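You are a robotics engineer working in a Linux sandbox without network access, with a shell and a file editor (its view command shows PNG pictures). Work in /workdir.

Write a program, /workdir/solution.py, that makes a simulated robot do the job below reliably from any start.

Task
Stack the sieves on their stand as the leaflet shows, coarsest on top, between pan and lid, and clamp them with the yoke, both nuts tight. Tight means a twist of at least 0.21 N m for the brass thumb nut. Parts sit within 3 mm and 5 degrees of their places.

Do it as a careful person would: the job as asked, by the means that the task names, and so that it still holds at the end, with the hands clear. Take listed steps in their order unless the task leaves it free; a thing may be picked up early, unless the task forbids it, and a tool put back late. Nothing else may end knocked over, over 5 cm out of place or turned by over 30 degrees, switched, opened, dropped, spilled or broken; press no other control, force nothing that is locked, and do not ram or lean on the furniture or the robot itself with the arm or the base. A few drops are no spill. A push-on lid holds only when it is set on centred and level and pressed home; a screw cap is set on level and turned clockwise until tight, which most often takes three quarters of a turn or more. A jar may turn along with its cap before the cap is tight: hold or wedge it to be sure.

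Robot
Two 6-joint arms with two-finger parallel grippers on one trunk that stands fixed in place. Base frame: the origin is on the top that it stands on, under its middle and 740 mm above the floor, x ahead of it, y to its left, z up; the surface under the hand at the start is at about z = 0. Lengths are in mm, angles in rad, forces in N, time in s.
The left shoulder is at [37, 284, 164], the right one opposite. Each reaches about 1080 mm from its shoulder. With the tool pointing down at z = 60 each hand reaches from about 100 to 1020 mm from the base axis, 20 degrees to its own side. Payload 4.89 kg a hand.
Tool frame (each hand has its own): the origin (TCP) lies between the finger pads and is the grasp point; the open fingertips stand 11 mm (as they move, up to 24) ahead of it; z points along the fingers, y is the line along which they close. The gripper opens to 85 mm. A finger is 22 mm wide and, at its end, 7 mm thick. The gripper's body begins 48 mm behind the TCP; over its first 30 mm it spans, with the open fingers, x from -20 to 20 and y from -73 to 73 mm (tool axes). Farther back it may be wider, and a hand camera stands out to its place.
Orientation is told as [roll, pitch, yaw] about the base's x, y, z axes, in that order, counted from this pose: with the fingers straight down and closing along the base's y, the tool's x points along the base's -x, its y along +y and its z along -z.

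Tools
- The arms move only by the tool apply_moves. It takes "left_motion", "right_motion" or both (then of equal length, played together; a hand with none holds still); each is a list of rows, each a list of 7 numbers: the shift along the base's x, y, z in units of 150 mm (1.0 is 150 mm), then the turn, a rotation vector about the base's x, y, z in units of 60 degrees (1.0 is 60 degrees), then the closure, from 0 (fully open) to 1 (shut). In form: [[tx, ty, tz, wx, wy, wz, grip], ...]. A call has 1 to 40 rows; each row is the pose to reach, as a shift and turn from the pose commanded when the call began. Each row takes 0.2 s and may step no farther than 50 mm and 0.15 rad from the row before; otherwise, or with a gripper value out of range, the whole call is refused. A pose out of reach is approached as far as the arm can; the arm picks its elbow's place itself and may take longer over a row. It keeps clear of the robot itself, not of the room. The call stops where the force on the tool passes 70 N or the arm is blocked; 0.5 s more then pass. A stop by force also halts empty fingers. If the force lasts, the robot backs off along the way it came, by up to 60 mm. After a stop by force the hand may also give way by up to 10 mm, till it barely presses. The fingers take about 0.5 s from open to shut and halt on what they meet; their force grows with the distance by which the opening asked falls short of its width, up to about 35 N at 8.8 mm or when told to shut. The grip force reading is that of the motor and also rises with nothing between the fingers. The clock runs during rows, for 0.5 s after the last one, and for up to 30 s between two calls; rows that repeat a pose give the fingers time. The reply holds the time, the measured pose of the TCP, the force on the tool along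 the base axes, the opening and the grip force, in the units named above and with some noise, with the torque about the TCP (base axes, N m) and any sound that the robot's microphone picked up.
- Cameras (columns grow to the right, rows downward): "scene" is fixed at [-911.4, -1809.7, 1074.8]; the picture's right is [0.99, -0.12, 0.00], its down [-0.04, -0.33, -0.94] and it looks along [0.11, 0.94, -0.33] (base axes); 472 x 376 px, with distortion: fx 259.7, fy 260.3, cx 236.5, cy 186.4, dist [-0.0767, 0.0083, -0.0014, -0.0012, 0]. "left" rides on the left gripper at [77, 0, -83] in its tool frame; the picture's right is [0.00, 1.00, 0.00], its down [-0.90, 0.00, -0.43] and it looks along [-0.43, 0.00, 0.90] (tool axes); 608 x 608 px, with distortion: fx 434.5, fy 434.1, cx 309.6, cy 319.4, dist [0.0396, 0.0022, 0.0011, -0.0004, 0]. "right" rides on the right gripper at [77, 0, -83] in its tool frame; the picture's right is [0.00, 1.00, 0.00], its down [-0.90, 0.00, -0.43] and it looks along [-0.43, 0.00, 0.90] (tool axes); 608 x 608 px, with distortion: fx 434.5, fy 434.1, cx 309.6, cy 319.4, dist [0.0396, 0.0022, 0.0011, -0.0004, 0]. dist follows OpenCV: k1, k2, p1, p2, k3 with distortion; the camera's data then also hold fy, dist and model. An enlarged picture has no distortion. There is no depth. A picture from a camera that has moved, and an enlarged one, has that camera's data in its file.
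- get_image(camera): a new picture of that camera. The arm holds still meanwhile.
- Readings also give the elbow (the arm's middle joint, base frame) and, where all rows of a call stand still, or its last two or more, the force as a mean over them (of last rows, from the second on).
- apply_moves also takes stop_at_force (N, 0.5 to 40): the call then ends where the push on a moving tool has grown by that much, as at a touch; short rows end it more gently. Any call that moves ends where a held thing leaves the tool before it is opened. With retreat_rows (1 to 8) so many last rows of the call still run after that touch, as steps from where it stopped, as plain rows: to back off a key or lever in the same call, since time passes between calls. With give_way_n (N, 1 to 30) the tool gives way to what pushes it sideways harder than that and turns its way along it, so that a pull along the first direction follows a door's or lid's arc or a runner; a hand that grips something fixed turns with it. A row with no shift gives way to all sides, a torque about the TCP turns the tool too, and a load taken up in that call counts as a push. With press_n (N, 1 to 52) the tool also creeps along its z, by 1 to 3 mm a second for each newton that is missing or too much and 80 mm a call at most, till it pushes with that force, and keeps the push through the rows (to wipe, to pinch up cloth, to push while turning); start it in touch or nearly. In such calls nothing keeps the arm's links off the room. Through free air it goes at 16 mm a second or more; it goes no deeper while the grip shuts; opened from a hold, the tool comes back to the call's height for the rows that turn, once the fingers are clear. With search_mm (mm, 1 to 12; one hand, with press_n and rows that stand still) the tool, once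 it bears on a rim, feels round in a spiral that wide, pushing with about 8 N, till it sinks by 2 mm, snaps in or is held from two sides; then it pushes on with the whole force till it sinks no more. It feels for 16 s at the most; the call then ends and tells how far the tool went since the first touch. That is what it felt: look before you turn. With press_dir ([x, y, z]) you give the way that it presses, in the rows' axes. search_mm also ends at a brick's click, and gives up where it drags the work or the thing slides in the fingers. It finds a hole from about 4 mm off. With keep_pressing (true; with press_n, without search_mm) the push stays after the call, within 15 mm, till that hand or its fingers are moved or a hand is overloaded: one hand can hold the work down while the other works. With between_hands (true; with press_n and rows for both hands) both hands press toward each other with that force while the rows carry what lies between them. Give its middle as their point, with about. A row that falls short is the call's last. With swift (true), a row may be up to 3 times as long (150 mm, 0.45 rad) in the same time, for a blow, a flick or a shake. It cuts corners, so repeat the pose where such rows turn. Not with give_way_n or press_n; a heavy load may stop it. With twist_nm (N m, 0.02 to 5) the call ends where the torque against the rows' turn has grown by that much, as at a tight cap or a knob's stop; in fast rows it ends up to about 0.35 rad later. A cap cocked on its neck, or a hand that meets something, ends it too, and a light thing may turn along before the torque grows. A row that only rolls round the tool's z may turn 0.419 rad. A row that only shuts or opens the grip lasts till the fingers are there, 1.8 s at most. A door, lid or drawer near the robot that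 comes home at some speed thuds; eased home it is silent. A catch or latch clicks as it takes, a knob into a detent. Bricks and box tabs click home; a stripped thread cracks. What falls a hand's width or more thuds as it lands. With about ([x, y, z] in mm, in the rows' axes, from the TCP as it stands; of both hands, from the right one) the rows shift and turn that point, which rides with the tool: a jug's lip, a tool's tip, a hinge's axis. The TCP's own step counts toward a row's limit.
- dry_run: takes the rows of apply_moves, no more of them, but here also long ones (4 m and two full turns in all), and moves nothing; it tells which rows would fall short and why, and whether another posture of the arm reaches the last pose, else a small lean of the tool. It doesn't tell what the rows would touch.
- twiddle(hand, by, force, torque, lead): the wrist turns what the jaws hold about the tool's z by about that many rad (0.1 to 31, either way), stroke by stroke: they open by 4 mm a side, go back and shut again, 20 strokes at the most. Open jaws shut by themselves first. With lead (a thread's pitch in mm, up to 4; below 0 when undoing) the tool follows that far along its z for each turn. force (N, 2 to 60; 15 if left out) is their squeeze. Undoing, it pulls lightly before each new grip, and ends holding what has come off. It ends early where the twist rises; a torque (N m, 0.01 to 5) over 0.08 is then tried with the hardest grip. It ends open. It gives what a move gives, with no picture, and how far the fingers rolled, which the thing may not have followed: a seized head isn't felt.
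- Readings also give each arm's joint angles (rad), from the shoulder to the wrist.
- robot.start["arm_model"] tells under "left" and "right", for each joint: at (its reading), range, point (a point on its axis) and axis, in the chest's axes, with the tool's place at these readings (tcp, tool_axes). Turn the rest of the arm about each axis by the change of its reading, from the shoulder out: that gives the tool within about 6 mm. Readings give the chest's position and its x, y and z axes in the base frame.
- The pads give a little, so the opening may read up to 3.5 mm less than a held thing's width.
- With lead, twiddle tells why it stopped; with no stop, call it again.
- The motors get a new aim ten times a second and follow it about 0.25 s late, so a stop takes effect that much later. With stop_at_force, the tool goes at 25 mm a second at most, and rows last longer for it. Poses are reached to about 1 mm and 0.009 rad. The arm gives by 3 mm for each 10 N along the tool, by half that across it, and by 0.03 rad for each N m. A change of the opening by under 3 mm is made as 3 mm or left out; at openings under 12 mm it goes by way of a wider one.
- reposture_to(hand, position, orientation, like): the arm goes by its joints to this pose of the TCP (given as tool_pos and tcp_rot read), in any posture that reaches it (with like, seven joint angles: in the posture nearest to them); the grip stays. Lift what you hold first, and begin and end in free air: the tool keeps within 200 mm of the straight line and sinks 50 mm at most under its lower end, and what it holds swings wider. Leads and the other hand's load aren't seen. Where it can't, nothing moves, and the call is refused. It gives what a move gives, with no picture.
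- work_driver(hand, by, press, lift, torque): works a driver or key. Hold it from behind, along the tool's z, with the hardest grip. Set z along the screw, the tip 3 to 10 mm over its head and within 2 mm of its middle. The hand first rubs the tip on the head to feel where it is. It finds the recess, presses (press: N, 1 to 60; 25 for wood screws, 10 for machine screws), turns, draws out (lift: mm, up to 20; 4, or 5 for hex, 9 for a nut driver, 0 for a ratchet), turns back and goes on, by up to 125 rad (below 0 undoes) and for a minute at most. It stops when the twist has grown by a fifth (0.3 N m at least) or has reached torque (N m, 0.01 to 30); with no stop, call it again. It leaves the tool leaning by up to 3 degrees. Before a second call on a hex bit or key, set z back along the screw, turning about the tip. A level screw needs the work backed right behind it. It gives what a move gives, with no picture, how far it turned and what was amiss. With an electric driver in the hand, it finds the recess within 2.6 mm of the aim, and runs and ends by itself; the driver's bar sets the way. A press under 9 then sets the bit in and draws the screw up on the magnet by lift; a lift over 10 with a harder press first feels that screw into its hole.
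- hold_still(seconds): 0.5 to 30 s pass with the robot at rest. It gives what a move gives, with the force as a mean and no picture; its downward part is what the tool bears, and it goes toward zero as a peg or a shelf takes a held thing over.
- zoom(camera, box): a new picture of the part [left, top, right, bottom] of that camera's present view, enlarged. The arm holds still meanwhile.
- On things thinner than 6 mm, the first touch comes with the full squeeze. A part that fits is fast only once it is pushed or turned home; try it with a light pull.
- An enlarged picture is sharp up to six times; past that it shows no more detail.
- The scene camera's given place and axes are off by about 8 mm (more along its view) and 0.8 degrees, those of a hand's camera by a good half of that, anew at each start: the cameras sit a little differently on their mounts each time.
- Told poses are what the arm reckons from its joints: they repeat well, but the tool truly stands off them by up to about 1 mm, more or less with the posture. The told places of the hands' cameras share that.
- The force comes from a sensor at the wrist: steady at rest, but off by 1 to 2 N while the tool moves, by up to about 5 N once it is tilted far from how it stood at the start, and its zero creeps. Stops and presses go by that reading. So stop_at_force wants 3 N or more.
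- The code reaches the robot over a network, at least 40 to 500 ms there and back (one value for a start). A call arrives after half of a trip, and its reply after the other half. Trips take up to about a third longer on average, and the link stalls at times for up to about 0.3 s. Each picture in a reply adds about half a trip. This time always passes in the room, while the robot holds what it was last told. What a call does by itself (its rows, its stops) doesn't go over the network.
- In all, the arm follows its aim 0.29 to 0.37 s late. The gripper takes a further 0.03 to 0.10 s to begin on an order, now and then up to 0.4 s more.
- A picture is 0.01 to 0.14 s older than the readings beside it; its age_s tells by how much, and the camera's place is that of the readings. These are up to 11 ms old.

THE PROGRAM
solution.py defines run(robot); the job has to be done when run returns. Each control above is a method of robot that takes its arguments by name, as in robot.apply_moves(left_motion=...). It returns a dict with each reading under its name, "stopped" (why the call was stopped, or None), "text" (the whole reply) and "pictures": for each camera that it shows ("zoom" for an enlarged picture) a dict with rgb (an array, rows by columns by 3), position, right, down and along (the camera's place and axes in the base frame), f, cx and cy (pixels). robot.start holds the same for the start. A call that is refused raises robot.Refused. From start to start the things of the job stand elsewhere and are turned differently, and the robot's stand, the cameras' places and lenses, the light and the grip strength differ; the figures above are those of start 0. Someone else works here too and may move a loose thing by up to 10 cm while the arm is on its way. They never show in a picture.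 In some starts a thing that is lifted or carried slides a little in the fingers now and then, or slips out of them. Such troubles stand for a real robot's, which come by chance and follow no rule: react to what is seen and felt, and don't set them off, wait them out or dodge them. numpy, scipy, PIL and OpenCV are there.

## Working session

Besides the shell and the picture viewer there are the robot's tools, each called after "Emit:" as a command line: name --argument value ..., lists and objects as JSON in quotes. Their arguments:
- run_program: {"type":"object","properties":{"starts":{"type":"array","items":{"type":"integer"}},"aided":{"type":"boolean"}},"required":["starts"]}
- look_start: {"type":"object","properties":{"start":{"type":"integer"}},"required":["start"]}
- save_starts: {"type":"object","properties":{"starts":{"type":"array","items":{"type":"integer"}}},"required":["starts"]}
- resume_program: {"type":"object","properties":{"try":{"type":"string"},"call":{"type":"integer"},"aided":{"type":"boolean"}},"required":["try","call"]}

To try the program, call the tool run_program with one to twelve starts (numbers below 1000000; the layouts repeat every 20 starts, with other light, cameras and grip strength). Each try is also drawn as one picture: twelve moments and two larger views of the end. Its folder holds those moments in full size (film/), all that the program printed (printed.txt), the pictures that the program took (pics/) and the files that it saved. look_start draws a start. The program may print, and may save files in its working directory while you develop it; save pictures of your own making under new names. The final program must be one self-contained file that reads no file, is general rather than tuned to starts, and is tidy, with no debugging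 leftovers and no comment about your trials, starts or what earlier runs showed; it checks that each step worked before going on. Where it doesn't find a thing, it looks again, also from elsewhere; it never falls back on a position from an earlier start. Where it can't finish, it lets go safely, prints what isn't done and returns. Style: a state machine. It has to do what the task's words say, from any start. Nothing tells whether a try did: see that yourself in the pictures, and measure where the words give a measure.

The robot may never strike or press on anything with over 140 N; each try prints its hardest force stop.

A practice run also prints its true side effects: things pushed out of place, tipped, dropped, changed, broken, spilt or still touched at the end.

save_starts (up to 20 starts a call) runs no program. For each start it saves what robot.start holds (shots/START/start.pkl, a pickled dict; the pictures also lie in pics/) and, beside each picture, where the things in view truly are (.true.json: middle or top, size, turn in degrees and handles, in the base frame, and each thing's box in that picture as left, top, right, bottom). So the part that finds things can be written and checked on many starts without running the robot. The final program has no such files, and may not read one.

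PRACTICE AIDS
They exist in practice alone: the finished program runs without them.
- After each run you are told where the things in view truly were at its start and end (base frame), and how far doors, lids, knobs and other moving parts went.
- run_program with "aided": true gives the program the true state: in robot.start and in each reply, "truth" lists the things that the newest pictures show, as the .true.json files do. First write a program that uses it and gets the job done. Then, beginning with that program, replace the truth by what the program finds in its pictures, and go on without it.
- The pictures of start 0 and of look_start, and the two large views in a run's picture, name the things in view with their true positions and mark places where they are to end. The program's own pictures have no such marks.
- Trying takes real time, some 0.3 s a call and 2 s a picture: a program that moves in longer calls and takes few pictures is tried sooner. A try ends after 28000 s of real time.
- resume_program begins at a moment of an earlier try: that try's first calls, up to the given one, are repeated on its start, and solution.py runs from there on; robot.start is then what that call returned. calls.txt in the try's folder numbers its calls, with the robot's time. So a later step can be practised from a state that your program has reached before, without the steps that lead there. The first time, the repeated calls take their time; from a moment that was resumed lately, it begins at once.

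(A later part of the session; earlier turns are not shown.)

Emit:
run_program --starts '[118,119,120,121,122,123,124,125,126,127,128,129]' --aided true

```text
start 118: the program ran to its end; ended at 984 s after 472 calls; force stops 0; side effects: none; picture: runs/021_start118/film.png
truly, at the start (base frame, mm): sieve stand middle [305.0, -40.0, 112.0], turned -90.0 degrees; receiver pan middle [327.0, -249.0, 22.0], turned -91.0 degrees; blue sieve middle [437.0, 303.0, 22.0], turned -120.0 degrees; green sieve middle [461.0, -252.0, 22.0], turned -104.0 degrees; yellow sieve middle [297.0, 167.0, 22.0], turned -86.0 degrees; red sieve middle [437.0, 167.0, 22.0], turned -69.0 degrees; black sieve middle [297.0, 303.0, 22.0], turned -52.0 degrees; sieve lid middle [457.0, -388.0, 23.0], turned -91.0 degrees; clamp yoke middle [232.0, -315.0, 17.0], turned -91.0 degrees; sieve stack leaflet middle [647.0, -55.0, 133.0], turned -90.0 degrees; sieve clamp tray middle [363.0, -318.0, 6.0], turned -91.0 degrees; sieve tray middle [365.0, 235.0, 5.0], turned -90.0 degrees
truly, at the end (base frame, mm): sieve stand middle [305.0, -40.0, 112.0], turned -90.0 degrees; receiver pan middle [305.0, -40.0, 40.0], turned -43.0 degrees; blue sieve middle [305.0, -40.0, 67.0], turned -91.0 degrees; green sieve middle [305.0, -40.0, 94.0], turned -90.0 degrees; yellow sieve middle [305.0, -41.0, 121.0], turned -90.0 degrees; red sieve middle [305.0, -41.0, 148.0], turned -89.0 degrees; black sieve middle [305.0, -41.0, 175.0], turned -91.0 degrees; sieve lid middle [305.0, -41.0, 203.0], turned -34.0 degrees; clamp yoke middle [305.0, -40.0, 202.0], turned -90.0 degrees; brass thumb nut middle [305.0, 32.0, 216.0], turned 10.0 degrees; sieve clamp tray middle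 [363.0, -318.0, 6.0], turned -91.0 degrees
truly, parts that move: card tray right inner wall turns from 90 (shut) to 0 (open) degrees: 0 at the start, 0 to 0 on the way, 0 at the end
266s inspect: the yellow sieve sits 0.6 mm and 4 degrees off
448s carry: the move was stopped in row 4 (right hand): the held thing left the tool; the commanded pose is now the
984s The stack is built and clamped.

start 119: the program ran to its end; ended at 995 s after 417 calls; force stops 0; side effects: none; picture: runs/021_start119/film.png
truly, at the start (base frame, mm): sieve stand middle [305.0, -40.0, 112.0], turned -90.0 degrees; blue sieve middle [446.0, 323.0, 22.0], turned -88.0 degrees; green sieve middle [456.0, -233.0, 22.0], turned -101.0 degrees; yellow sieve middle [299.0, 180.0, 22.0], turned -86.0 degrees; red sieve middle [439.0, 179.0, 22.0], turned -69.0 degrees; black sieve middle [300.0, 316.0, 22.0], turned -52.0 degrees; sieve lid middle [461.0, -369.0, 23.0], turned -88.0 degrees; sieve stack leaflet middle [648.0, -21.0, 133.0], turned -88.0 degrees; sieve clamp tray middle [362.0, -304.0, 6.0], turned -88.0 degrees; sieve tray middle [367.0, 248.0, 5.0], turned -90.0 degrees
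truly, at the end (base frame, mm): sieve stand middle [305.0, -40.0, 112.0], turned -90.0 degrees; receiver pan middle [305.0, -40.0, 40.0], turned -53.0 degrees; blue sieve middle [304.0, -40.0, 67.0], turned -90.0 degrees; green sieve middle [305.0, -40.0, 94.0], turned -93.0 degrees; yellow sieve middle [305.0, -39.0, 121.0], turned -89.0 degrees; red sieve middle [305.0, -39.0, 148.0], turned -90.0 degrees; black sieve middle [305.0, -38.0, 175.0], turned -89.0 degrees; clamp yoke middle [305.0, -40.0, 202.0], turned -90.0 degrees; sieve clamp tray middle [362.0, -304.0, 6.0], turned -88.0 degrees; sieve tray middle [367.0, 248.0, 5.0], turned -90.0 degrees
995s The stack is built and clamped.

start 120: the program ran to its end; ended at 912 s after 416 calls; force stops 0; side effects: none; picture: runs/021_start120/film.png
truly, at the start (base frame, mm): sieve stand middle [305.0, -40.0, 112.0], turned -90.0 degrees; receiver pan middle [327.0, -247.0, 22.0], turned -90.0 degrees; blue sieve middle [437.0, 303.0, 22.0], turned -120.0 degrees; green sieve middle [461.0, -247.0, 22.0], turned -103.0 degrees; yellow sieve middle [297.0, 167.0, 22.0], turned -86.0 degrees; red sieve middle [437.0, 167.0, 22.0], turned -69.0 degrees; black sieve middle [297.0, 303.0, 22.0], turned -52.0 degrees; sieve lid middle [461.0, -383.0, 23.0], turned -90.0 degrees; clamp yoke middle [234.0, -315.0, 17.0], turned -90.0 degrees; sieve stack leaflet middle [647.0, -81.0, 133.0], turned -91.0 degrees; sieve clamp tray middle [365.0, -315.0, 6.0], turned -90.0 degrees; sieve tray middle [365.0, 235.0, 5.0], turned -90.0 degrees
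truly, at the end (base frame, mm): sieve stand middle [305.0, -40.0, 112.0], turned -90.0 degrees; receiver pan middle [305.0, -40.0, 40.0], turned -41.0 degrees; blue sieve middle [306.0, -40.0, 67.0], turned -90.0 degrees; green sieve middle [306.0, -40.0, 94.0], turned -90.0 degrees; yellow sieve middle [306.0, -41.0, 121.0], turned -89.0 degrees; red sieve middle [306.0, -41.0, 148.0], turned -89.0 degrees; black sieve middle [306.0, -41.0, 175.0], turned -89.0 degrees; clamp yoke middle [305.0, -39.0, 202.0], turned -90.0 degrees; sieve clamp tray middle [365.0, -315.0, 6.0], turned -90.0 degrees
truly, parts that move: card tray right inner wall turns from 90 (shut) to 0 (open) degrees: 0 at the start, 0 to 0 on the way, 0 at the end
912s The stack is built and clamped.

start 121: the program ran to its end; ended at 1132 s after 512 calls; force stops 0; side effects: none; picture: runs/021_start121/film.png
truly, at the start (base frame, mm): sieve stand middle [318.0, -55.0, 112.0], turned -87.0 degrees; receiver pan middle [320.0, -260.0, 22.0], turned -86.0 degrees; blue sieve middle [437.0, 303.0, 22.0], turned -120.0 degrees; green sieve middle [454.0, -251.0, 22.0], turned -99.0 degrees; yellow sieve middle [297.0, 167.0, 22.0], turned -86.0 degrees; red sieve middle [437.0, 167.0, 22.0], turned -69.0 degrees; sieve lid middle [462.0, -387.0, 23.0], turned -86.0 degrees; clamp yoke middle [231.0, -333.0, 17.0], turned -86.0 degrees; sieve stack leaflet middle [656.0, -63.0, 133.0], turned -92.0 degrees; sieve tray middle [365.0, 235.0, 5.0], turned -90.0 degrees; sieve clamp tray middle [362.0, -325.0, 6.0], turned -86.0 degrees
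truly, at the end (base frame, mm): sieve stand middle [318.0, -55.0, 112.0], turned -87.0 degrees; receiver pan middle [318.0, -55.0, 40.0], turned -36.0 degrees; blue sieve middle [318.0, -55.0, 67.0], turned -86.0 degrees; green sieve middle [318.0, -55.0, 94.0], turned -86.0 degrees; yellow sieve middle [318.0, -54.0, 121.0], turned -88.0 degrees; red sieve middle [318.0, -54.0, 148.0], turned -89.0 degrees; black sieve middle [318.0, -53.0, 175.0], turned -86.0 degrees; sieve lid middle [319.0, -54.0, 203.0], turned -35.0 degrees; clamp yoke middle [318.0, -55.0, 202.0], turned -87.0 degrees; brass thumb nut middle [314.0, 17.0, 216.0], turned 0.0 degrees; sieve clamp tray middle [362.0, -325.0, 6.0], turned -86.0 degrees
truly, parts that move: card tray right front ear turns from 90 (shut) to 0 (open) degrees: 0 at the start, 0 to 0 on the way, 0 at the end; card tray right outer wall turns from 90 (shut) to 0 (open) degrees: 0 at the start, 0 to 0 on the way, 0 at the end; card tray right back ear turns from 90 (shut) to 0 (open) degrees: 0 at the start, 0 to 0 on the way, 0 at the end; card tray right inner wall turns from 90 (shut) to 0 (open) degrees: 0 at the start, 0 to 0 on the way, 0 at the end
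209s inspect: the blue sieve sits 0.7 mm and 5 degrees off
253s inspect: the blue sieve sits 1.2 mm and 4 degrees off
392s inspect: the yellow sieve sits 0.9 mm and 4 degrees off
1132s The stack is built and clamped.

start 122: the program ran to its end; ended at 1058 s after 437 calls; force stops 0; side effects: none; picture: runs/021_start122/film.png
truly, at the start (base frame, mm): sieve stand middle [305.0, 10.0, 112.0], turned -90.0 degrees; receiver pan middle [327.0, -197.0, 22.0], turned -90.0 degrees; blue sieve middle [437.0, 353.0, 22.0], turned -120.0 degrees; green sieve middle [461.0, -197.0, 22.0], turned -103.0 degrees; yellow sieve middle [297.0, 217.0, 22.0], turned -86.0 degrees; red sieve middle [437.0, 217.0, 22.0], turned -69.0 degrees; black sieve middle [297.0, 353.0, 22.0], turned -52.0 degrees; sieve lid middle [461.0, -333.0, 23.0], turned -90.0 degrees; clamp yoke middle [234.0, -265.0, 17.0], turned -90.0 degrees; sieve stack leaflet middle [656.0, -24.0, 133.0], turned -89.0 degrees; sieve tray middle [365.0, 285.0, 5.0], turned -90.0 degrees; sieve clamp tray middle [365.0, -265.0, 6.0], turned -90.0 degrees
truly, at the end (base frame, mm): sieve stand middle [305.0, 10.0, 112.0], turned -90.0 degrees; receiver pan middle [305.0, 10.0, 40.0], turned -42.0 degrees; blue sieve middle [305.0, 11.0, 67.0], turned -91.0 degrees; green sieve middle [305.0, 11.0, 94.0], turned -89.0 degrees; yellow sieve middle [305.0, 11.0, 121.0], turned -93.0 degrees; red sieve middle [305.0, 10.0, 148.0], turned -89.0 degrees; black sieve middle [305.0, 11.0, 175.0], turned -90.0 degrees; sieve lid middle [305.0, 11.0, 203.0], turned 4.0 degrees; clamp yoke middle [305.0, 10.0, 202.0], turned -90.0 degrees; sieve tray middle [365.0, 285.0, 5.0],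 turned -90.0 degrees; sieve clamp tray middle [365.0, -265.0, 6.0], turned -90.0 degrees
truly, parts that move: card tray right front ear turns from 90 (shut) to 0 (open) degrees: 0 at the start, 0 to 0 on the way, 0 at the end; card tray right outer wall turns from 90 (shut) to 0 (open) degrees: 0 at the start, 0 to 0 on the way, 0 at the end; card tray right back ear turns from 90 (shut) to 0 (open) degrees: 0 at the start, 0 to 0 on the way, 0 at the end; card tray right inner wall turns from 90 (shut) to 0 (open) degrees: 0 at the start, 0 to 0 on the way, 0 at the end
439s carry: the move was stopped in row 6 (right hand): the held thing left the tool; the commanded pose is now the
1058s The stack is built and clamped.

start 123: the program ran to its end; ended at 1157 s after 504 calls; force stops 0; side effects: none; picture: runs/021_start123/film.png
truly, at the start (base frame, mm): sieve stand middle [318.0, -55.0, 112.0], turned -89.0 degrees; receiver pan middle [327.0, -247.0, 22.0], turned -90.0 degrees; blue sieve middle [437.0, 303.0, 22.0], turned -120.0 degrees; green sieve middle [461.0, -247.0, 22.0], turned -103.0 degrees; yellow sieve middle [297.0, 167.0, 22.0], turned -86.0 degrees; red sieve middle [437.0, 167.0, 22.0], turned -69.0 degrees; sieve lid middle [461.0, -383.0, 23.0], turned -90.0 degrees; clamp yoke middle [234.0, -315.0, 17.0], turned -90.0 degrees; sieve stack leaflet middle [664.0, 26.0, 133.0], turned -89.0 degrees; sieve clamp tray middle [365.0, -315.0, 6.0], turned -90.0 degrees; sieve tray middle [365.0, 235.0, 5.0], turned -90.0 degrees
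truly, at the end (base frame, mm): sieve stand middle [318.0, -56.0, 112.0], turned -89.0 degrees; receiver pan middle [318.0, -56.0, 40.0], turned -5.0 degrees; blue sieve middle [318.0, -56.0, 67.0], turned -89.0 degrees; green sieve middle [318.0, -56.0, 94.0], turned -89.0 degrees; yellow sieve middle [318.0, -55.0, 121.0], turned -88.0 degrees; red sieve middle [318.0, -56.0, 148.0], turned -89.0 degrees; black sieve middle [318.0, -56.0, 175.0], turned -88.0 degrees; sieve lid middle [318.0, -56.0, 203.0], turned -41.0 degrees; clamp yoke middle [318.0, -56.0, 202.0], turned -89.0 degrees; brass thumb nut middle [316.0, 16.0, 216.0], turned 16.0 degrees; sieve clamp tray middle [365.0, -315.0, 6.0], turned -90.0 degrees
truly, parts that move: card tray right front ear turns from 90 (shut) to 0 (open) degrees: 0 at the start, 0 to 0 on the way, 0 at the end; card tray right outer wall turns from 90 (shut) to 0 (open) degrees: 0 at the start, 0 to 0 on the way, 0 at the end; card tray right inner wall turns from 90 (shut) to 0 (open) degrees: 0 at the start, 0 to 0 on the way, 0 at the end; card tray right back ear turns from 90 (shut) to 0 (open) degrees: 0 at the start, 0 to 0 on the way, 0 at the end
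195s seat: the pan doesn't go home
371s approach: the yellow sieve isn't where it was
624s carry: the move was stopped in row 4 (right hand): the held thing left the tool; the commanded pose is now the
1157s The stack is built and clamped.

start 124: the program ran to its end; ended at 895 s after 401 calls; force stops 0; side effects: none; picture: runs/021_start124/film.png
truly, at the start (base frame, mm): sieve stand middle [307.0, -53.0, 112.0], turned -91.0 degrees; receiver pan middle [327.0, -247.0, 22.0], turned -90.0 degrees; blue sieve middle [437.0, 303.0, 22.0], turned -120.0 degrees; green sieve middle [461.0, -247.0, 22.0], turned -103.0 degrees; yellow sieve middle [297.0, 167.0, 22.0], turned -86.0 degrees; red sieve middle [437.0, 167.0, 22.0], turned -69.0 degrees; sieve lid middle [461.0, -383.0, 23.0], turned -90.0 degrees; clamp yoke middle [234.0, -315.0, 17.0], turned -90.0 degrees; sieve stack leaflet middle [651.0, -91.0, 133.0], turned -93.0 degrees; sieve tray middle [365.0, 235.0, 5.0], turned -90.0 degrees; sieve clamp tray middle [365.0, -315.0, 6.0], turned -90.0 degrees
truly, at the end (base frame, mm): sieve stand middle [307.0, -53.0, 112.0], turned -91.0 degrees; receiver pan middle [307.0, -52.0, 40.0], turned -57.0 degrees; blue sieve middle [307.0, -52.0, 67.0], turned -90.0 degrees; green sieve middle [308.0, -52.0, 94.0], turned -92.0 degrees; yellow sieve middle [308.0, -53.0, 121.0], turned -92.0 degrees; red sieve middle [308.0, -53.0, 148.0], turned -91.0 degrees; black sieve middle [308.0, -53.0, 175.0], turned -91.0 degrees; sieve lid middle [308.0, -52.0, 203.0], turned -31.0 degrees; clamp yoke middle [307.0, -52.0, 202.0], turned -91.0 degrees; sieve clamp tray middle [365.0, -315.0, 6.0], turned -90.0 degrees
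truly, parts that move: card tray right front ear turns from 90 (shut) to 0 (open) degrees: 0 at the start, 0 to 0 on the way, 0 at the end; card tray right outer wall turns from 90 (shut) to 0 (open) degrees: 0 at the start, 0 to 0 on the way, 0 at the end; card tray right back ear turns from 90 (shut) to 0 (open) degrees: 0 at the start, 0 to 0 on the way, 0 at the end; card tray right inner wall turns from 90 (shut) to 0 (open) degrees: 0 at the start, 0 to 0 on the way, 0 at the end
895s The stack is built and clamped.

start 125: the program ran to its end; ended at 920 s after 634 calls; force stops 0; side effects: none; picture: runs/021_start125/film.png
truly, at the start (base frame, mm): sieve stand middle [305.0, -90.0, 112.0], turned -90.0 degrees; receiver pan middle [331.0, -304.0, 22.0], turned -89.0 degrees; blue sieve middle [442.0, 253.0, 22.0], turned -120.0 degrees; green sieve middle [465.0, -302.0, 22.0], turned -102.0 degrees; yellow sieve middle [302.0, 118.0, 22.0], turned -86.0 degrees; red sieve middle [442.0, 117.0, 22.0], turned -69.0 degrees; sieve lid middle [467.0, -438.0, 23.0], turned -89.0 degrees; clamp yoke middle [239.0, -373.0, 17.0], turned -89.0 degrees; sieve stack leaflet middle [655.0, 26.0, 133.0], turned -87.0 degrees; sieve clamp tray middle [370.0, -371.0, 6.0], turned -89.0 degrees; sieve tray middle [370.0, 186.0, 5.0], turned -90.0 degrees
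truly, at the end (base frame, mm): sieve stand middle [305.0, -90.0, 112.0], turned -90.0 degrees; receiver pan middle [306.0, -95.0, 44.0], turned -35.0 degrees; blue sieve middle [442.0, 253.0, 22.0], turned -120.0 degrees; green sieve middle [465.0, -302.0, 22.0], turned -102.0 degrees; yellow sieve middle [302.0, 118.0, 22.0], turned -86.0 degrees; red sieve middle [442.0, 117.0, 22.0], turned -69.0 degrees; black sieve middle [302.0, 254.0, 22.0], turned -52.0 degrees; sieve lid middle [467.0, -438.0, 23.0], turned -89.0 degrees; clamp yoke middle [239.0, -373.0, 17.0], turned -89.0 degrees; brass thumb nut middle [332.0, -414.0, 12.0], turned 91.0 degrees; brass thumb nut middle [333.0, -474.0, 12.0], turned 91.0 degrees; sieve clamp tray middle [370.0, -371.0, 6.0], turned -89.0 degrees
truly, parts that move: card tray right front ear turns from 90 (shut) to 0 (open) degrees: 0 at the start, 0 to 0 on the way, 0 at the end; card tray right outer wall turns from 90 (shut) to 0 (open) degrees: 0 at the start, 0 to 0 on the way, 0 at the end
142s inspect: the pan sits 11.0 mm and 22 degrees off
210s seat: the pan doesn't go home
290s seat: the pan doesn't go home
378s seat: the pan doesn't go home
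458s seat: the pan doesn't go home
556s seat: the pan doesn't go home
646s seat: the pan doesn't go home
733s seat: the pan doesn't go home
810s seat: the pan doesn't go home
898s seat: the pan doesn't go home
916s The pan won't go into its place.
920s Not done: pan, blue sieve, green sieve, yellow sieve, red sieve, black sieve, lid, yoke, first nut, second nut

start 126: the program ran to its end; ended at 1033 s after 426 calls; force stops 0; side effects: none; picture: runs/021_start126/film.png
truly, at the start (base frame, mm): sieve stand middle [319.0, -25.0, 112.0], turned -92.0 degrees; receiver pan middle [328.0, -246.0, 22.0], turned -93.0 degrees; blue sieve middle [437.0, 303.0, 22.0], turned -120.0 degrees; green sieve middle [462.0, -252.0, 22.0], turned -106.0 degrees; yellow sieve middle [297.0, 167.0, 22.0], turned -86.0 degrees; red sieve middle [437.0, 167.0, 22.0], turned -69.0 degrees; black sieve middle [297.0, 303.0, 22.0], turned -52.0 degrees; sieve lid middle [463.0, -398.0, 23.0], turned 162.0 degrees; clamp yoke middle [232.0, -310.0, 17.0], turned -93.0 degrees; sieve stack leaflet middle [645.0, -44.0, 133.0], turned -89.0 degrees; sieve tray middle [365.0, 235.0, 5.0], turned -90.0 degrees; sieve clamp tray middle [363.0, -315.0, 6.0], turned -93.0 degrees
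truly, at the end (base frame, mm): sieve stand middle [318.0, -25.0, 112.0], turned -92.0 degrees; receiver pan middle [318.0, -24.0, 40.0], turned -47.0 degrees; blue sieve middle [318.0, -25.0, 67.0], turned -92.0 degrees; green sieve middle [319.0, -25.0, 94.0], turned -92.0 degrees; yellow sieve middle [319.0, -25.0, 121.0], turned -92.0 degrees; red sieve middle [319.0, -25.0, 148.0], turned -91.0 degrees; black sieve middle [319.0, -25.0, 175.0], turned -93.0 degrees; sieve lid middle [319.0, -24.0, 203.0], turned -140.0 degrees; clamp yoke middle [319.0, -24.0, 202.0], turned -92.0 degrees; brass thumb nut middle [321.0, 47.0, 215.0], turned 79.0 degrees; sieve clamp tray middle [363.0, -315.0, 6.0], turned -93.0 degrees
truly, parts that move: card tray right outer wall turns from 90 (shut) to 0 (open) degrees: 0 at the start, 0 to 0 on the way, 0 at the end; card tray right inner wall turns from 90 (shut) to 0 (open) degrees: 0 at the start, 0 to 0 on the way, 0 at the end
691s approach: the second nut isn't where it was
1032s The stack is built and clamped.

start 127: the program ran to its end; ended at 1055 s after 485 calls; force stops 0; side effects: none; picture: runs/021_start127/film.png
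truly, at the start (base frame, mm): sieve stand middle [309.0, 13.0, 112.0], turned -92.0 degrees; receiver pan middle [326.0, -192.0, 22.0], turned -88.0 degrees; blue sieve middle [437.0, 353.0, 22.0], turned -120.0 degrees; green sieve middle [460.0, -186.0, 22.0], turned -101.0 degrees; yellow sieve middle [297.0, 217.0, 22.0], turned -86.0 degrees; black sieve middle [297.0, 353.0, 22.0], turned -52.0 degrees; sieve lid middle [465.0, -322.0, 23.0], turned -88.0 degrees; clamp yoke middle [236.0, -263.0, 17.0], turned -88.0 degrees; sieve stack leaflet middle [659.0, -28.0, 133.0], turned -92.0 degrees; sieve clamp tray middle [367.0, -258.0, 6.0], turned -88.0 degrees; sieve tray middle [365.0, 285.0, 5.0], turned -90.0 degrees
truly, at the end (base frame, mm): sieve stand middle [309.0, 13.0, 112.0], turned -92.0 degrees; receiver pan middle [309.0, 13.0, 40.0], turned -39.0 degrees; blue sieve middle [309.0, 13.0, 67.0], turned -92.0 degrees; green sieve middle [310.0, 13.0, 94.0], turned -91.0 degrees; yellow sieve middle [310.0, 13.0, 121.0], turned -92.0 degrees; red sieve middle [311.0, 13.0, 148.0], turned -92.0 degrees; black sieve middle [310.0, 13.0, 175.0], turned -91.0 degrees; sieve lid middle [310.0, 13.0, 203.0], turned -7.0 degrees; clamp yoke middle [309.0, 13.0, 202.0], turned -92.0 degrees; sieve tray middle [365.0, 285.0, 5.0], turned -90.0 degrees; sieve clamp tray middle [367.0, -258.0, 6.0], turned -88.0 degrees
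truly, parts that move: card tray right outer wall turns from 90 (shut) to 0 (open) degrees: 0 at the start, 0 to 0 on the way, 0 at the end; card tray right inner wall turns from 90 (shut) to 0 (open) degrees: 0 at the start, 0 to 0 on the way, 0 at the end
207s inspect: the blue sieve sits 0.4 mm and 4 degrees off
456s carry: the move was stopped in row 4 (right hand): the held thing left the tool; the commanded pose is now the
1055s The stack is built and clamped.

start 128: the program ran to its end; ended at 939 s after 417 calls; force stops 0; side effects: none; picture: runs/021_start128/film.png
truly, at the start (base frame, mm): sieve stand middle [305.0, 60.0, 112.0], turned -90.0 degrees; receiver pan middle [327.0, -143.0, 22.0], turned -92.0 degrees; blue sieve middle [437.0, 403.0, 22.0], turned -120.0 degrees; green sieve middle [460.0, -148.0, 22.0], turned -105.0 degrees; red sieve middle [437.0, 267.0, 22.0], turned -69.0 degrees; black sieve middle [297.0, 403.0, 22.0], turned -52.0 degrees; sieve lid middle [456.0, -284.0, 23.0], turned -92.0 degrees; sieve stack leaflet middle [654.0, 39.0, 133.0], turned -88.0 degrees; sieve clamp tray middle [362.0, -213.0, 6.0], turned -92.0 degrees; sieve tray middle [365.0, 335.0, 5.0], turned -90.0 degrees
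truly, at the end (base frame, mm): sieve stand middle [305.0, 60.0, 112.0], turned -90.0 degrees; receiver pan middle [305.0, 60.0, 40.0], turned -41.0 degrees; blue sieve middle [306.0, 60.0, 67.0], turned -90.0 degrees; green sieve middle [306.0, 60.0, 94.0], turned -90.0 degrees; yellow sieve middle [306.0, 61.0, 121.0], turned -90.0 degrees; red sieve middle [305.0, 61.0, 148.0], turned -90.0 degrees; black sieve middle [306.0, 61.0, 175.0], turned -91.0 degrees; clamp yoke middle [305.0, 60.0, 202.0], turned -90.0 degrees; sieve tray middle [365.0, 335.0, 5.0], turned -90.0 degrees
truly, parts that move: card tray right front ear turns from 90 (shut) to 0 (open) degrees: 0 at the start, 0 to 0 on the way, 0 at the end; card tray right outer wall turns from 90 (shut) to 0 (open) degrees: 0 at the start, 0 to 0 on the way, 0 at the end; card tray right back ear turns from 90 (shut) to 0 (open) degrees: 0 at the start, 0 to 0 on the way, 0 at the end; card tray right inner wall turns from 90 (shut) to 0 (open) degrees: 0 at the start, 0 to 0 on the way, 0 at the end
939s The stack is built and clamped.

start 129: the program ran to its end; ended at 987 s after 510 calls; force stops 0; side effects: none; picture: runs/021_start129/film.png
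truly, at the start (base frame, mm): sieve stand middle [316.0, -46.0, 112.0], turned -90.0 degrees; receiver pan middle [327.0, -234.0, 22.0], turned -90.0 degrees; blue sieve middle [440.0, 306.0, 22.0], turned -120.0 degrees; green sieve middle [461.0, -235.0, 22.0], turned -103.0 degrees; red sieve middle [458.0, 156.0, 22.0], turned 178.0 degrees; black sieve middle [300.0, 307.0, 22.0], turned -52.0 degrees; sieve lid middle [461.0, -371.0, 23.0], turned -90.0 degrees; clamp yoke middle [234.0, -302.0, 17.0], turned -90.0 degrees; sieve stack leaflet middle [650.0, -22.0, 133.0], turned -87.0 degrees; sieve clamp tray middle [365.0, -302.0, 6.0], turned -90.0 degrees; sieve tray middle [368.0, 238.0, 5.0], turned -90.0 degrees
truly, at the end (base frame, mm): sieve stand middle [315.0, -46.0, 112.0], turned -90.0 degrees; receiver pan middle [316.0, -47.0, 40.0], turned -53.0 degrees; blue sieve middle [316.0, -46.0, 67.0], turned -90.0 degrees; green sieve middle [316.0, -46.0, 94.0], turned -89.0 degrees; yellow sieve middle [316.0, -45.0, 121.0], turned -90.0 degrees; red sieve middle [317.0, -45.0, 148.0], turned 90.0 degrees; black sieve middle [317.0, -45.0, 175.0], turned -90.0 degrees; sieve lid middle [317.0, -45.0, 203.0], turned 7.0 degrees; clamp yoke middle [316.0, -46.0, 202.0], turned -90.0 degrees; sieve clamp tray middle [365.0, -302.0, 6.0], turned -90.0 degrees
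truly, parts that move: card tray right outer wall turns from 90 (shut) to 0 (open) degrees: 0 at the start, 0 to 0 on the way, 0 at the end; card tray right inner wall turns from 90 (shut) to 0 (open) degrees: 0 at the start, 0 to 0 on the way, 0 at the end
186s inspect: the blue sieve sits 1.5 mm and 5 degrees off
298s inspect: the yellow sieve sits 1.1 mm and 4 degrees off
441s carry: the lid has slid too far in the fingers
987s The stack is built and clamped.
```

```bash
cd /workdir && awk '$1<300' runs/021_start125/log.txt | cut -c1-330 | sed 's/the force on the tool changed by as much as was asked; the commanded pose now lies on the row.s line, as far along as the tool got//' | head -90
```

```text
   7.4 #5     .sight_base [-0.56 -4.71  0.  ] -1.65
   7.4 #5 SURVEY pan  T [([331.0, -304.0, 22.0], -89.0, 0)] cpu 0.9
  11.6 #8     .solve_mount [-0.2  0.3 -0.4 -0.1 -0.2 -0.1] miss 0.01
  11.6 #9     .sight_rod [-1.39 -1.41  0.  ]
  11.6 #9     .solve_mount [ 0.1  0.1 -0.1  2.4 -5.8 -1.7] miss 0.14
  16.4 #12     .solve_mount [-1.1 -3.7 -1.4  5.2 -5.8 -3.3] miss 0.24
  16.4 #13     .sight_rod [0.77 0.12 0.  ]
  16.4 #13     .solve_mount [-1.5 -3.2 -1.3  6.3 -5.1 -3. ] miss 0.24
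  22.1 #17     .solve_mount [-1.3 -3.4 -1.1  6.  -8.2  1.6] miss 0.32
  22.1 #18     .sight_rod [ 0.14 -0.1   0.  ]
  22.1 #18     .solve_mount [-1.2 -3.4 -1.1  5.8 -8.2  1.5] miss 0.32
  27.1 #21     .solve_mount [-1.2 -3.5 -1.1  6.1 -8.7  2.4] miss 0.37
  27.1 #22     .sight_rod [ 0.05 -0.71  0.  ]
  27.1 #22     .solve_mount [-1.3 -3.2 -0.9  7.  -8.5  1.8] miss 0.36
  27.1 #22 CALIBRATE pan ([([0.0, 0.0, 0.0, 0.0, 0.0, 0.0], '[314.4 -89.7   0. ] yaw -179.6 tilt 0.0'), ([-1.3, -3.2, -0.9, 7.0, -8.5, 1.8], '[305.6 -88.3   0. ] yaw 180.0 tilt 0.0')], [([305.0, -90.0, 112.0], -90.0, 0)]) T [([331.0, -304.0, 22.0], -89.0, 0)] cpu 2.4
  32.0 #26     .sight_part pan near [262.  73.   4.] None
  32.0 #27     .sight_part blue sieve near [442. 256.   4.] [442.3 256.3   4.1] yaw 0.0 tilt 0.0
  32.0 #28     .sight_part yellow sieve near [302. 120.   4.] [302.9 120.2   2.1] yaw 0.0 tilt 0.0
  32.0 #29     .sight_part red sieve near [442. 120.   4.] [442.3 120.2   3.7] yaw 0.0 tilt 0.0
  32.0 #30     .sight_part black sieve near [383. 181.   4.] None
  32.0 #31     .sight_part black sieve near [302. 256.   4.] [301.6 255.5   7.4] yaw 0.0 tilt 0.0
  32.0 #32     .sight_part lid near [262. 274.   4.] None
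  32.0 #33     .sight_part lid near [264. 103.   4.] None
  32.0 #34     .sight_part lid near [478. 101.   4.] None
  32.0 #35     .sight_part yoke near [343. 110.  11.] None
  32.0 #36     .sight_part first nut near [329. 157.   4.] None
  32.0 #37     .sight_part first nut near [322.  78.   4.] None
  32.0 #38     .sight_part first nut near [340.  70.   4.] None
  32.0 #39     .sight_part first nut near [307.  74.   4.] None
  32.0 #40     .sight_part second nut near [329. 157.   4.] None
  32.0 #41     .sight_part second nut near [322.  78.   4.] None
  32.0 #42     .sight_part second nut near [340.  70.   4.] None
  32.0 #43     .sight_part second nut near [307.  74.   4.] None
  32.0 #43 TAKE_STOCK pan [('pan', None), ('blue sieve', [442.0, 256.0, 4.0]), ('green sieve', None), ('yellow sieve', [303.0, 120.0, 2.0]), ('red sieve', [442.0, 120.0, 4.0]), ('black sieve', [302.0, 255.0, 7.0]), ('lid', None), ('yoke', None), ('first nut', None), ('second nut', None)] T [([331.0, -304.0, 22.0], -89.0, 0)] cpu
  77.2 #47     .solve_mount [ 0.  -0.8  2.5 -0.3 -0.4 -0.1] miss 0.04
  77.2 #48     .sight_rod [-0.82 -0.75  0.  ]
  77.2 #48     .solve_mount [ 0.  -1.   2.3  1.3 -2.9 -1.9] miss 0.07
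  82.0 #51     .solve_mount [ 2.1 -1.6  2.1  1.  -2.8 -1.5] miss 0.10
  82.0 #52     .sight_rod [-0.31 -0.67  0.  ]
  82.0 #52     .solve_mount [ 1.7 -1.1  2.2  2.6 -2.3 -0.9] miss 0.18
  87.7 #56     .solve_mount [ 2.  -1.   2.   2.3 -1.4 -5.6] miss 0.26
  87.7 #57     .sight_rod [0.44 0.04 0.  ]
  87.7 #57     .solve_mount [ 2.  -1.2  2.   1.7 -1.7 -5.4] miss 0.31
  92.5 #60     .solve_mount [ 2.1 -1.2  1.9  1.5 -1.3 -5.8] miss 0.38
  92.5 #61     .sight_rod [ 0.23 -0.43  0.  ]
  92.5 #61     .solve_mount [ 1.9 -1.3  1.8  1.  -0.9 -6.1] miss 0.39
  92.5 #61 CALIBRATE pan ([([1.9, -1.3, 1.8, 1.0, -0.9, -6.1], '[304.7 -90.3   0. ] yaw 180.0 tilt 0.0'), ([-1.3, -3.2, -0.9, 7.0, -8.5, 1.8], '[305.6 -88.3   0. ] yaw 180.0 tilt 0.0')], [([305.0, -90.0, 112.0], -90.0, 0)]) T [([331.0, -304.0, 22.0], -89.0, 0)] cpu 2.1
  97.3 #65     .sight_part pan near [ 330. -304.    4.] [ 331.  -303.2    4. ] yaw 0.0 tilt 0.0
  97.3 #66     .sight_part green sieve near [ 464. -302.    4.] [ 465.  -301.3    3.7] yaw 0.0 tilt 0.0
  97.3 #67     .sight_part lid near [ 466. -437.    4.] [ 467.8 -437.7    1.9] yaw 0.0 tilt 0.0
  97.3 #68     .sight_part yoke near [ 238. -373.   11.] [ 239.  -372.5   10. ] yaw 90.8 tilt 0.0
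  97.3 #69     .sight_part first nut near [ 332. -414.    4.] [ 332.5 -413.1    4. ] yaw 0.0 tilt 0.0
  97.3 #70     .sight_part second nut near [ 333. -474.    4.] [ 333.3 -472.9    4. ] yaw 0.0 tilt 0.0
  97.3 #70 TAKE_STOCK pan [('pan', [331.0, -303.0, 4.0]), ('blue sieve', [442.0, 256.0, 4.0]), ('green sieve', [465.0, -301.0, 4.0]), ('yellow sieve', [303.0, 120.0, 2.0]), ('red sieve', [442.0, 120.0, 4.0]), ('black sieve', [302.0, 255.0, 7.0]), ('lid', [468.0, -438.0, 2.0]), ('yoke', [239.0, -373.0, 10.0]), ('first nut', [332.
 111.3 #74     .sight_part pan near [ 331. -304.    4.] [ 330.8 -303.6    4. ] yaw 0.0 tilt 0.0
 111.3 #74 FIND pan [ 330.8 -303.6    4. ] yaw 0.0 tilt 0.0 T [([331.0, -304.0, 22.0], -89.0, 0)] cpu 1.4
 111.3 #74 RECHECK pan  T [([331.0, -304.0, 22.0], -89.0, 0)] cpu 0.0
 111.3 #75 CHOOSE_GRIP pan right cost 5.8 pick 120 lean 0 spare None T [([331.0, -304.0, 22.0], -89.0, 0)] cpu 1.3
 117.7 #78 APPROACH pan [ 330.6 -304.1    3.9] yaw 0.0 tilt 0.0 T [([331.0, -304.0, 22.0], -89.0, 0)] cpu 0.3
 122.1 #82 GRIP pan held [1.4 0.  0.2] [-0.2 -0.2  0. ] at [ 329.5 -304.4    3.9] yaw 120.0 tilt 0.0 w 3.6 T [([330.0, -304.0, 22.0], -90.0, 0)] cpu 0.2
 128.4 #86     .sight_held [ 0.47  0.92 -0.01] [-0.  0. -0.]
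 128.4 #86     .sight_base [-0.46  0.12  0.  ] 0.07
 128.4 #86 CARRY pan held [1.9 1.  0.2] [-0.2 -0.2  0. ] at [304.5 -90.6 253.4] yaw 179.7 tilt 0.2 w 3.6 T [([305.0, -90.0, 271.0], -31.0, 0)] cpu 0.4
 131.8 #88     .sight_held [ 0.45  0.76 -0.  ] [-0. -0.  0.]
 131.8 #88 AIM pan held [1.9 0.8 0.2] [-0.2 -0.2  0. ] at [304.6 -90.7  43.4] yaw -179.8 tilt 0.1 w 3.6 off [0. 0. 0.] T [([305.0, -90.0, 61.0], -30.0, 0)] cpu 0.3
 135.4 #90    apply_moves {'stop_at_force': 4} stopped in row 9 (right hand):  [253.8, -88.2, 66.9] F [0.2, 0.0, -1.1] w 3.6 []
 138.5 #92 SEAT pan  T [([305.0, -89.0, 43.0], -30.0, 2)] cpu 0.0
 141.7 #95     .sight_part pan near [305. -90.  23.] [314.2 -90.5  28.4] yaw -0.5 tilt 22.2
 141.7 #95 INSPECT pan drift [ 9.55 -0.22  0.  ] T [([305.0, -89.0, 43.0], -30.0, 2)] cpu 0.8
 141.7 #95 PRINT inspect: the pan sits 11.0 mm and 22 degrees off
 141.7 #95 RECOVER pan  T [([305.0, -89.0, 43.0], -30.0, 2)] cpu 0.0
 143.6 #99     .sight_part pan near [305. -89.  26.] [305.2 -89.3  25.1] yaw 0.0 tilt 0.0
 143.6 #99 FIND pan [305.2 -89.3  25.1] yaw 0.0 tilt 0.0 T [([305.0, -89.0, 43.0], -30.0, 2)] cpu 1.7
 146.7 #102     .sight_base [-0.03  0.2   0.  ] -0.01
 146.7 #102 RECHECK pan  T [([305.0, -89.0, 43.0], -30.0, 2)] cpu 0.2
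 146.7 #103 CHOOSE_GRIP pan right cost 7.3 pick 180 lean 0 spare None T [([305.0, -89.0, 43.0], -30.0, 2)] cpu 1.3
 153.2 #106 APPROACH pan [304.7 -88.8  25.3] yaw -0.0 tilt 2.9 T [([305.0, -89.0, 43.0], -30.0, 2)] cpu 0.7
 157.9 #110 GRIP pan held [2.2 0.8 0.1] [-0.1 -0.2 -0.1] at [303.8 -90.8  25.3] yaw 180.0 tilt 2.9 w 3.6 T [([304.0, -91.0, 42.0], -32.0, 2)] cpu 0.2
 162.9 #114     .sight_held [-0.35 -0.4   0.  ] [0. 0. 0.]
 162.9 #114     .sight_base [-0.15  0.31  0.  ] 0.09
 162.9 #114 CARRY pan held [1.8 0.4 0.1] [-0.1 -0.2 -0.1] at [310.1 -89.1 253.8] yaw -179.9 tilt 0.4 w 3.6 T [([310.0, -88.0, 271.0], -32.0, 1)] cpu 0.4
 166.3 #116     .sight_held [-0.14 -0.17 -0.  ] [-0. -0. -0.]
 166.3 #116 AIM pan held [2.  0.6 0.1] [-0.1 -0.2 -0.1] at [309.2 -91.2  42.2] yaw 179.6 tilt 0.1 w 3.6 off [ 4.77 -0.11  0.  ] T [([310.0, -90.0, 59.0], -32.0, 1)] cpu 0.4
 174.5 #123    apply_moves {'stop_at_force': 4} stopped in row 8 (right hand):  [258.2, -88.1, 69.4] F [0.2, 0.1, -0.3] w 4.0 []
 178.5 #126    apply_moves {'stop_at_force': 4} stopped in row 8 (right hand):  [261.1, -88.4, 70.0] F [0.0, -0.3, -0.4] w 3.6 []
 183.8 #130    apply_moves {'stop_at_force': 4} stopped in row 9 (right hand):  [257.3, -88.1, 68.8] F [-0.6, 0.3, -0.4] w 3.6 []
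 187.9 #133    apply_moves {'stop_at_force': 4} stopped in row 8 (right hand):  [258.2, -86.3, 69.8] F [-0.2, 0.3, 0.0] w 3.6 []
 191.2 #135    apply_moves {'stop_at_force': 4} stopped in row 8 (right hand):  [258.9, -89.6, 70.1] F [0.1, -0.1, -0.9] w 3.6 []
 195.2 #138    apply_moves {'stop_at_force': 4} stopped in row 8 (right hand):  [260.7, -85.9, 70.3] F [0.3, -0.2, -0.6] w 3.6 []
 199.3 #141    apply_moves {'stop_at_force': 4} stopped in row 8 (right hand):  [256.7, -85.8, 69.6] F [0.1, -0.1, -0.7] w 3.6 []
```

```bash
cd /workdir && awk '$1>80 && $1<260' runs/021_start123/log.txt | cut -c1-330 | sed 's/the force on the tool changed by as much as was asked; the commanded pose now lies on the row.s line, as far along as the tool got//' | head -60
```

```text
  87.5 #45     .solve_mount [-0.1 -0.3  0.   0.2 -0.1 -0.1] miss 0.00
  87.5 #46     .sight_rod [-0.62  1.39  0.  ]
  87.5 #46     .solve_mount [-0.1 -0.2  0.5  1.2  5.3  2. ] miss 0.13
  93.2 #49     .solve_mount [-2.2 -1.7  0.4  3.6  5.5  3. ] miss 0.35
  93.2 #50     .sight_rod [ 0.2  -0.45  0.  ]
  93.2 #50     .solve_mount [-2.3 -1.2  0.6  5.2  5.6  3. ] miss 0.29
 100.0 #54     .solve_mount [-2.3 -1.2  0.6  5.2  7.4  0.1] miss 0.30
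 100.0 #55     .sight_rod [-0.66 -0.07  0.  ]
 100.0 #55     .solve_mount [-2.3 -0.9  0.7  6.2  7.8 -0.2] miss 0.29
 105.6 #58     .solve_mount [-2.4 -0.9  0.7  6.1  7.8 -0.1] miss 0.31
 105.6 #59     .sight_rod [-0.18 -0.2   0.  ]
 105.6 #59     .solve_mount [-2.3 -1.   0.6  5.9  7.7 -0.2] miss 0.32
 105.6 #59 CALIBRATE pan ([([-2.3, -1.0, 0.6, 5.9, 7.7, -0.2], '[317.8 -55.9   0. ] yaw -178.9 tilt 0.0'), ([-4.4, 0.4, -0.5, -2.5, 5.8, -10.4], '[318.9 -55.1   0. ] yaw -178.8 tilt 0.0')], [([318.0, -55.0, 112.0], -89.0, 0)]) T [([327.0, -247.0, 22.0], -90.0, 0)] cpu 2.1
 111.3 #63     .sight_part pan near [ 349. -395.    4.] None
 111.3 #64     .sight_part pan near [ 327. -248.    4.] [ 327.  -247.3    4.5] yaw 0.0 tilt 0.0
 111.3 #65     .sight_part green sieve near [ 461. -247.    4.] [ 461.1 -247.1    4. ] yaw 0.0 tilt 0.0
 111.3 #66     .sight_part lid near [ 461. -383.    4.] [ 461.9 -383.4    2.6] yaw 0.0 tilt 0.0
 111.3 #67     .sight_part yoke near [ 234. -315.   11.] [ 234.1 -315.3   10.4] yaw 90.0 tilt 0.0
 111.3 #68     .sight_part first nut near [ 328. -358.    4.] [ 327.2 -357.1    4. ] yaw 0.0 tilt 0.0
 111.3 #69     .sight_part second nut near [ 327. -418.    4.] [ 327.2 -417.1    4. ] yaw 0.0 tilt 0.0
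 111.3 #69 TAKE_STOCK pan [('pan', [327.0, -247.0, 5.0]), ('blue sieve', [438.0, 304.0, 4.0]), ('green sieve', [461.0, -247.0, 4.0]), ('yellow sieve', [299.0, 168.0, 2.0]), ('red sieve', [438.0, 168.0, 4.0]), ('black sieve', [298.0, 303.0, 6.0]), ('lid', [462.0, -383.0, 3.0]), ('yoke', [234.0, -315.0, 10.0]), ('first nut', [327.
 127.9 #73     .sight_part pan near [ 327. -247.    5.] [ 326.9 -247.2    4.5] yaw 0.0 tilt 0.0
 127.9 #73 FIND pan [ 326.9 -247.2    4.5] yaw 0.0 tilt 0.0 T [([327.0, -247.0, 22.0], -90.0, 0)] cpu 1.4
 127.9 #73 RECHECK pan  T [([327.0, -247.0, 22.0], -90.0, 0)] cpu 0.0
 127.9 #74 CHOOSE_GRIP pan right cost 7.0 pick 144 lean 0 spare None T [([327.0, -247.0, 22.0], -90.0, 0)] cpu 1.4
 136.0 #77 APPROACH pan [ 326.5 -247.6    4. ] yaw 0.0 tilt 0.0 T [([327.0, -247.0, 22.0], -90.0, 0)] cpu 0.5
 141.6 #81 GRIP pan held [0.7 0.5 0.2] [-0.1  0.1 -0.3] at [ 326.2 -248.2    4. ] yaw 144.0 tilt 0.0 w 4.1 T [([327.0, -248.0, 22.0], -91.0, 0)] cpu 0.2
 148.6 #85     .sight_held [0.24 0.28 6.27] [-0.  0.  0.]
 148.6 #85     .sight_base [-0.17  0.06  0.  ] -0.02
 148.6 #85 CARRY pan held [0.9 0.8 6.5] [-0.1  0.1 -0.3] at [317.4 -54.6 247.4] yaw -178.5 tilt 0.2 w 4.1 T [([318.0, -54.0, 266.0], -54.0, 1)] cpu 0.4
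 152.4 #87     .sight_held [1.39 0.93 0.01] [-0.  0.  0.]
 152.4 #87 AIM pan held [2.1 1.5 0.2] [-0.1  0.1 -0.3] at [317.5 -57.9  49.3] yaw -179.1 tilt 0.4 w 4.1 off [0. 0. 0.] T [([319.0, -56.0, 62.0], -54.0, 1)] cpu 0.3
 156.1 #89    apply_moves {'stop_at_force': 4} stopped in row 6 (right hand):  [267.4, -54.5, 72.2] F [0.0, -0.5, -1.1] w 4.1 []
 159.4 #91    apply_moves {'stop_at_force': 4} stopped in row 8 (right hand):  [268.9, -54.6, 73.3] F [0.0, -0.4, -1.3] w 4.1 []
 163.1 #93    apply_moves {'stop_at_force': 4} stopped in row 8 (right hand):  [267.0, -54.7, 71.8] F [0.0, -0.2, -1.5] w 4.1 []
 166.6 #95    apply_moves {'stop_at_force': 4} stopped in row 8 (right hand):  [267.7, -53.2, 73.1] F [-0.1, 0.2, -1.4] w 4.1 []
 176.0 #102    apply_moves {'stop_at_force': 4} stopped in row 9 (right hand):  [266.8, -55.6, 70.0] F [0.1, -0.2, -0.9] w 4.1 []
 179.5 #104    apply_moves {'stop_at_force': 4} stopped in row 8 (right hand):  [269.8, -52.7, 72.4] F [0.2, 0.2, -0.7] w 4.1 []
 182.8 #106    apply_moves {'stop_at_force': 4} stopped in row 7 (right hand):  [266.5, -52.7, 73.2] F [-0.5, -0.5, 0.2] w 4.1 []
 186.4 #108    apply_moves {'stop_at_force': 4} stopped in row 8 (right hand):  [265.9, -56.7, 72.4] F [0.1, -0.2, -1.4] w 4.1 []
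 189.9 #110    apply_moves {'stop_at_force': 4} stopped in row 8 (right hand):  [269.1, -57.1, 72.7] F [-0.8, -0.1, -0.4] w 4.1 []
 194.8 #113    apply_moves {'stop_at_force': 4} stopped in row 9 (right hand):  [267.7, -54.9, 72.0] F [0.1, -0.7, -1.3] w 4.1 []
 194.8 #113 SEAT pan  T [([319.0, -54.0, 44.0], -54.0, 3)] cpu 0.1
 194.8 #113 PRINT seat: the pan doesn't go home
 205.8 #117    apply_moves {'stop_at_force': 5} stopped in row 16 (right hand):  [288.1, -215.5, 50.3] F [0.1, -0.1, -1.3] w 4.1 []
 209.5 #119 RECOVER pan  T [([329.0, -245.0, 22.0], -91.0, 0)] cpu 0.0
 212.0 #123     .sight_part pan near [ 328. -246.    9.] [ 329.  -245.7    4.6] yaw 0.0 tilt 0.0
 212.0 #123 FIND pan [ 329.  -245.7    4.6] yaw 0.0 tilt 0.0 T [([329.0, -245.0, 22.0], -91.0, 0)] cpu 1.3
 216.3 #126     .sight_base [0.06 0.03 0.  ] 0.02
 216.3 #126 RECHECK pan  T [([329.0, -245.0, 22.0], -91.0, 0)] cpu 0.2
 216.3 #127 CHOOSE_GRIP pan right cost 7.8 pick -84 lean 0 spare None T [([329.0, -245.0, 22.0], -91.0, 0)] cpu 1.2
 222.8 #130 APPROACH pan [ 328.9 -246.     3.9] yaw 0.0 tilt 0.0 T [([329.0, -245.0, 22.0], -91.0, 0)] cpu 0.6
 229.4 #135 GRIP pan held [ 1.1 -0.9 -0.3] [-0.2  0.1  0. ] at [ 327.8 -247.1    3.9] yaw -84.0 tilt 0.0 w 3.7 T [([328.0, -246.0, 22.0], -90.0, 0)] cpu 0.2
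 237.3 #139     .sight_held [-0.06  1.3  -0.  ] [0. 0. 0.]
 237.3 #139     .sight_base [0.1  0.34 0.  ] 0.02
 237.3 #139 CARRY pan held [ 1.1  0.4 -0.3] [-0.2  0.1  0. ] at [316.6 -55.6 254. ] yaw 1.2 tilt 0.1 w 3.7 T [([317.0, -55.0, 271.0], -4.0, 0)] cpu 0.7
 241.4 #141     .sight_held [ 0.18  1.18 -0.  ] [0. 0. 0.]
 241.4 #141 AIM pan held [ 1.3  0.3 -0.3] [-0.2  0.1  0. ] at [317.3 -56.1  43.6] yaw 1.1 tilt 0.1 w 3.7 off [0. 0. 0.] T [([318.0, -56.0, 61.0], -4.0, 0)] cpu 0.3
 249.1 #146    apply_moves {'stop_at_force': 4} stopped in row 8 (right hand):  [369.2, -54.4, 66.2] F [-0.7, -0.1, -1.8] w 3.7 []
 252.5 #148 SEAT pan  T [([318.0, -56.0, 42.0], -5.0, 2)] cpu 0.0
```

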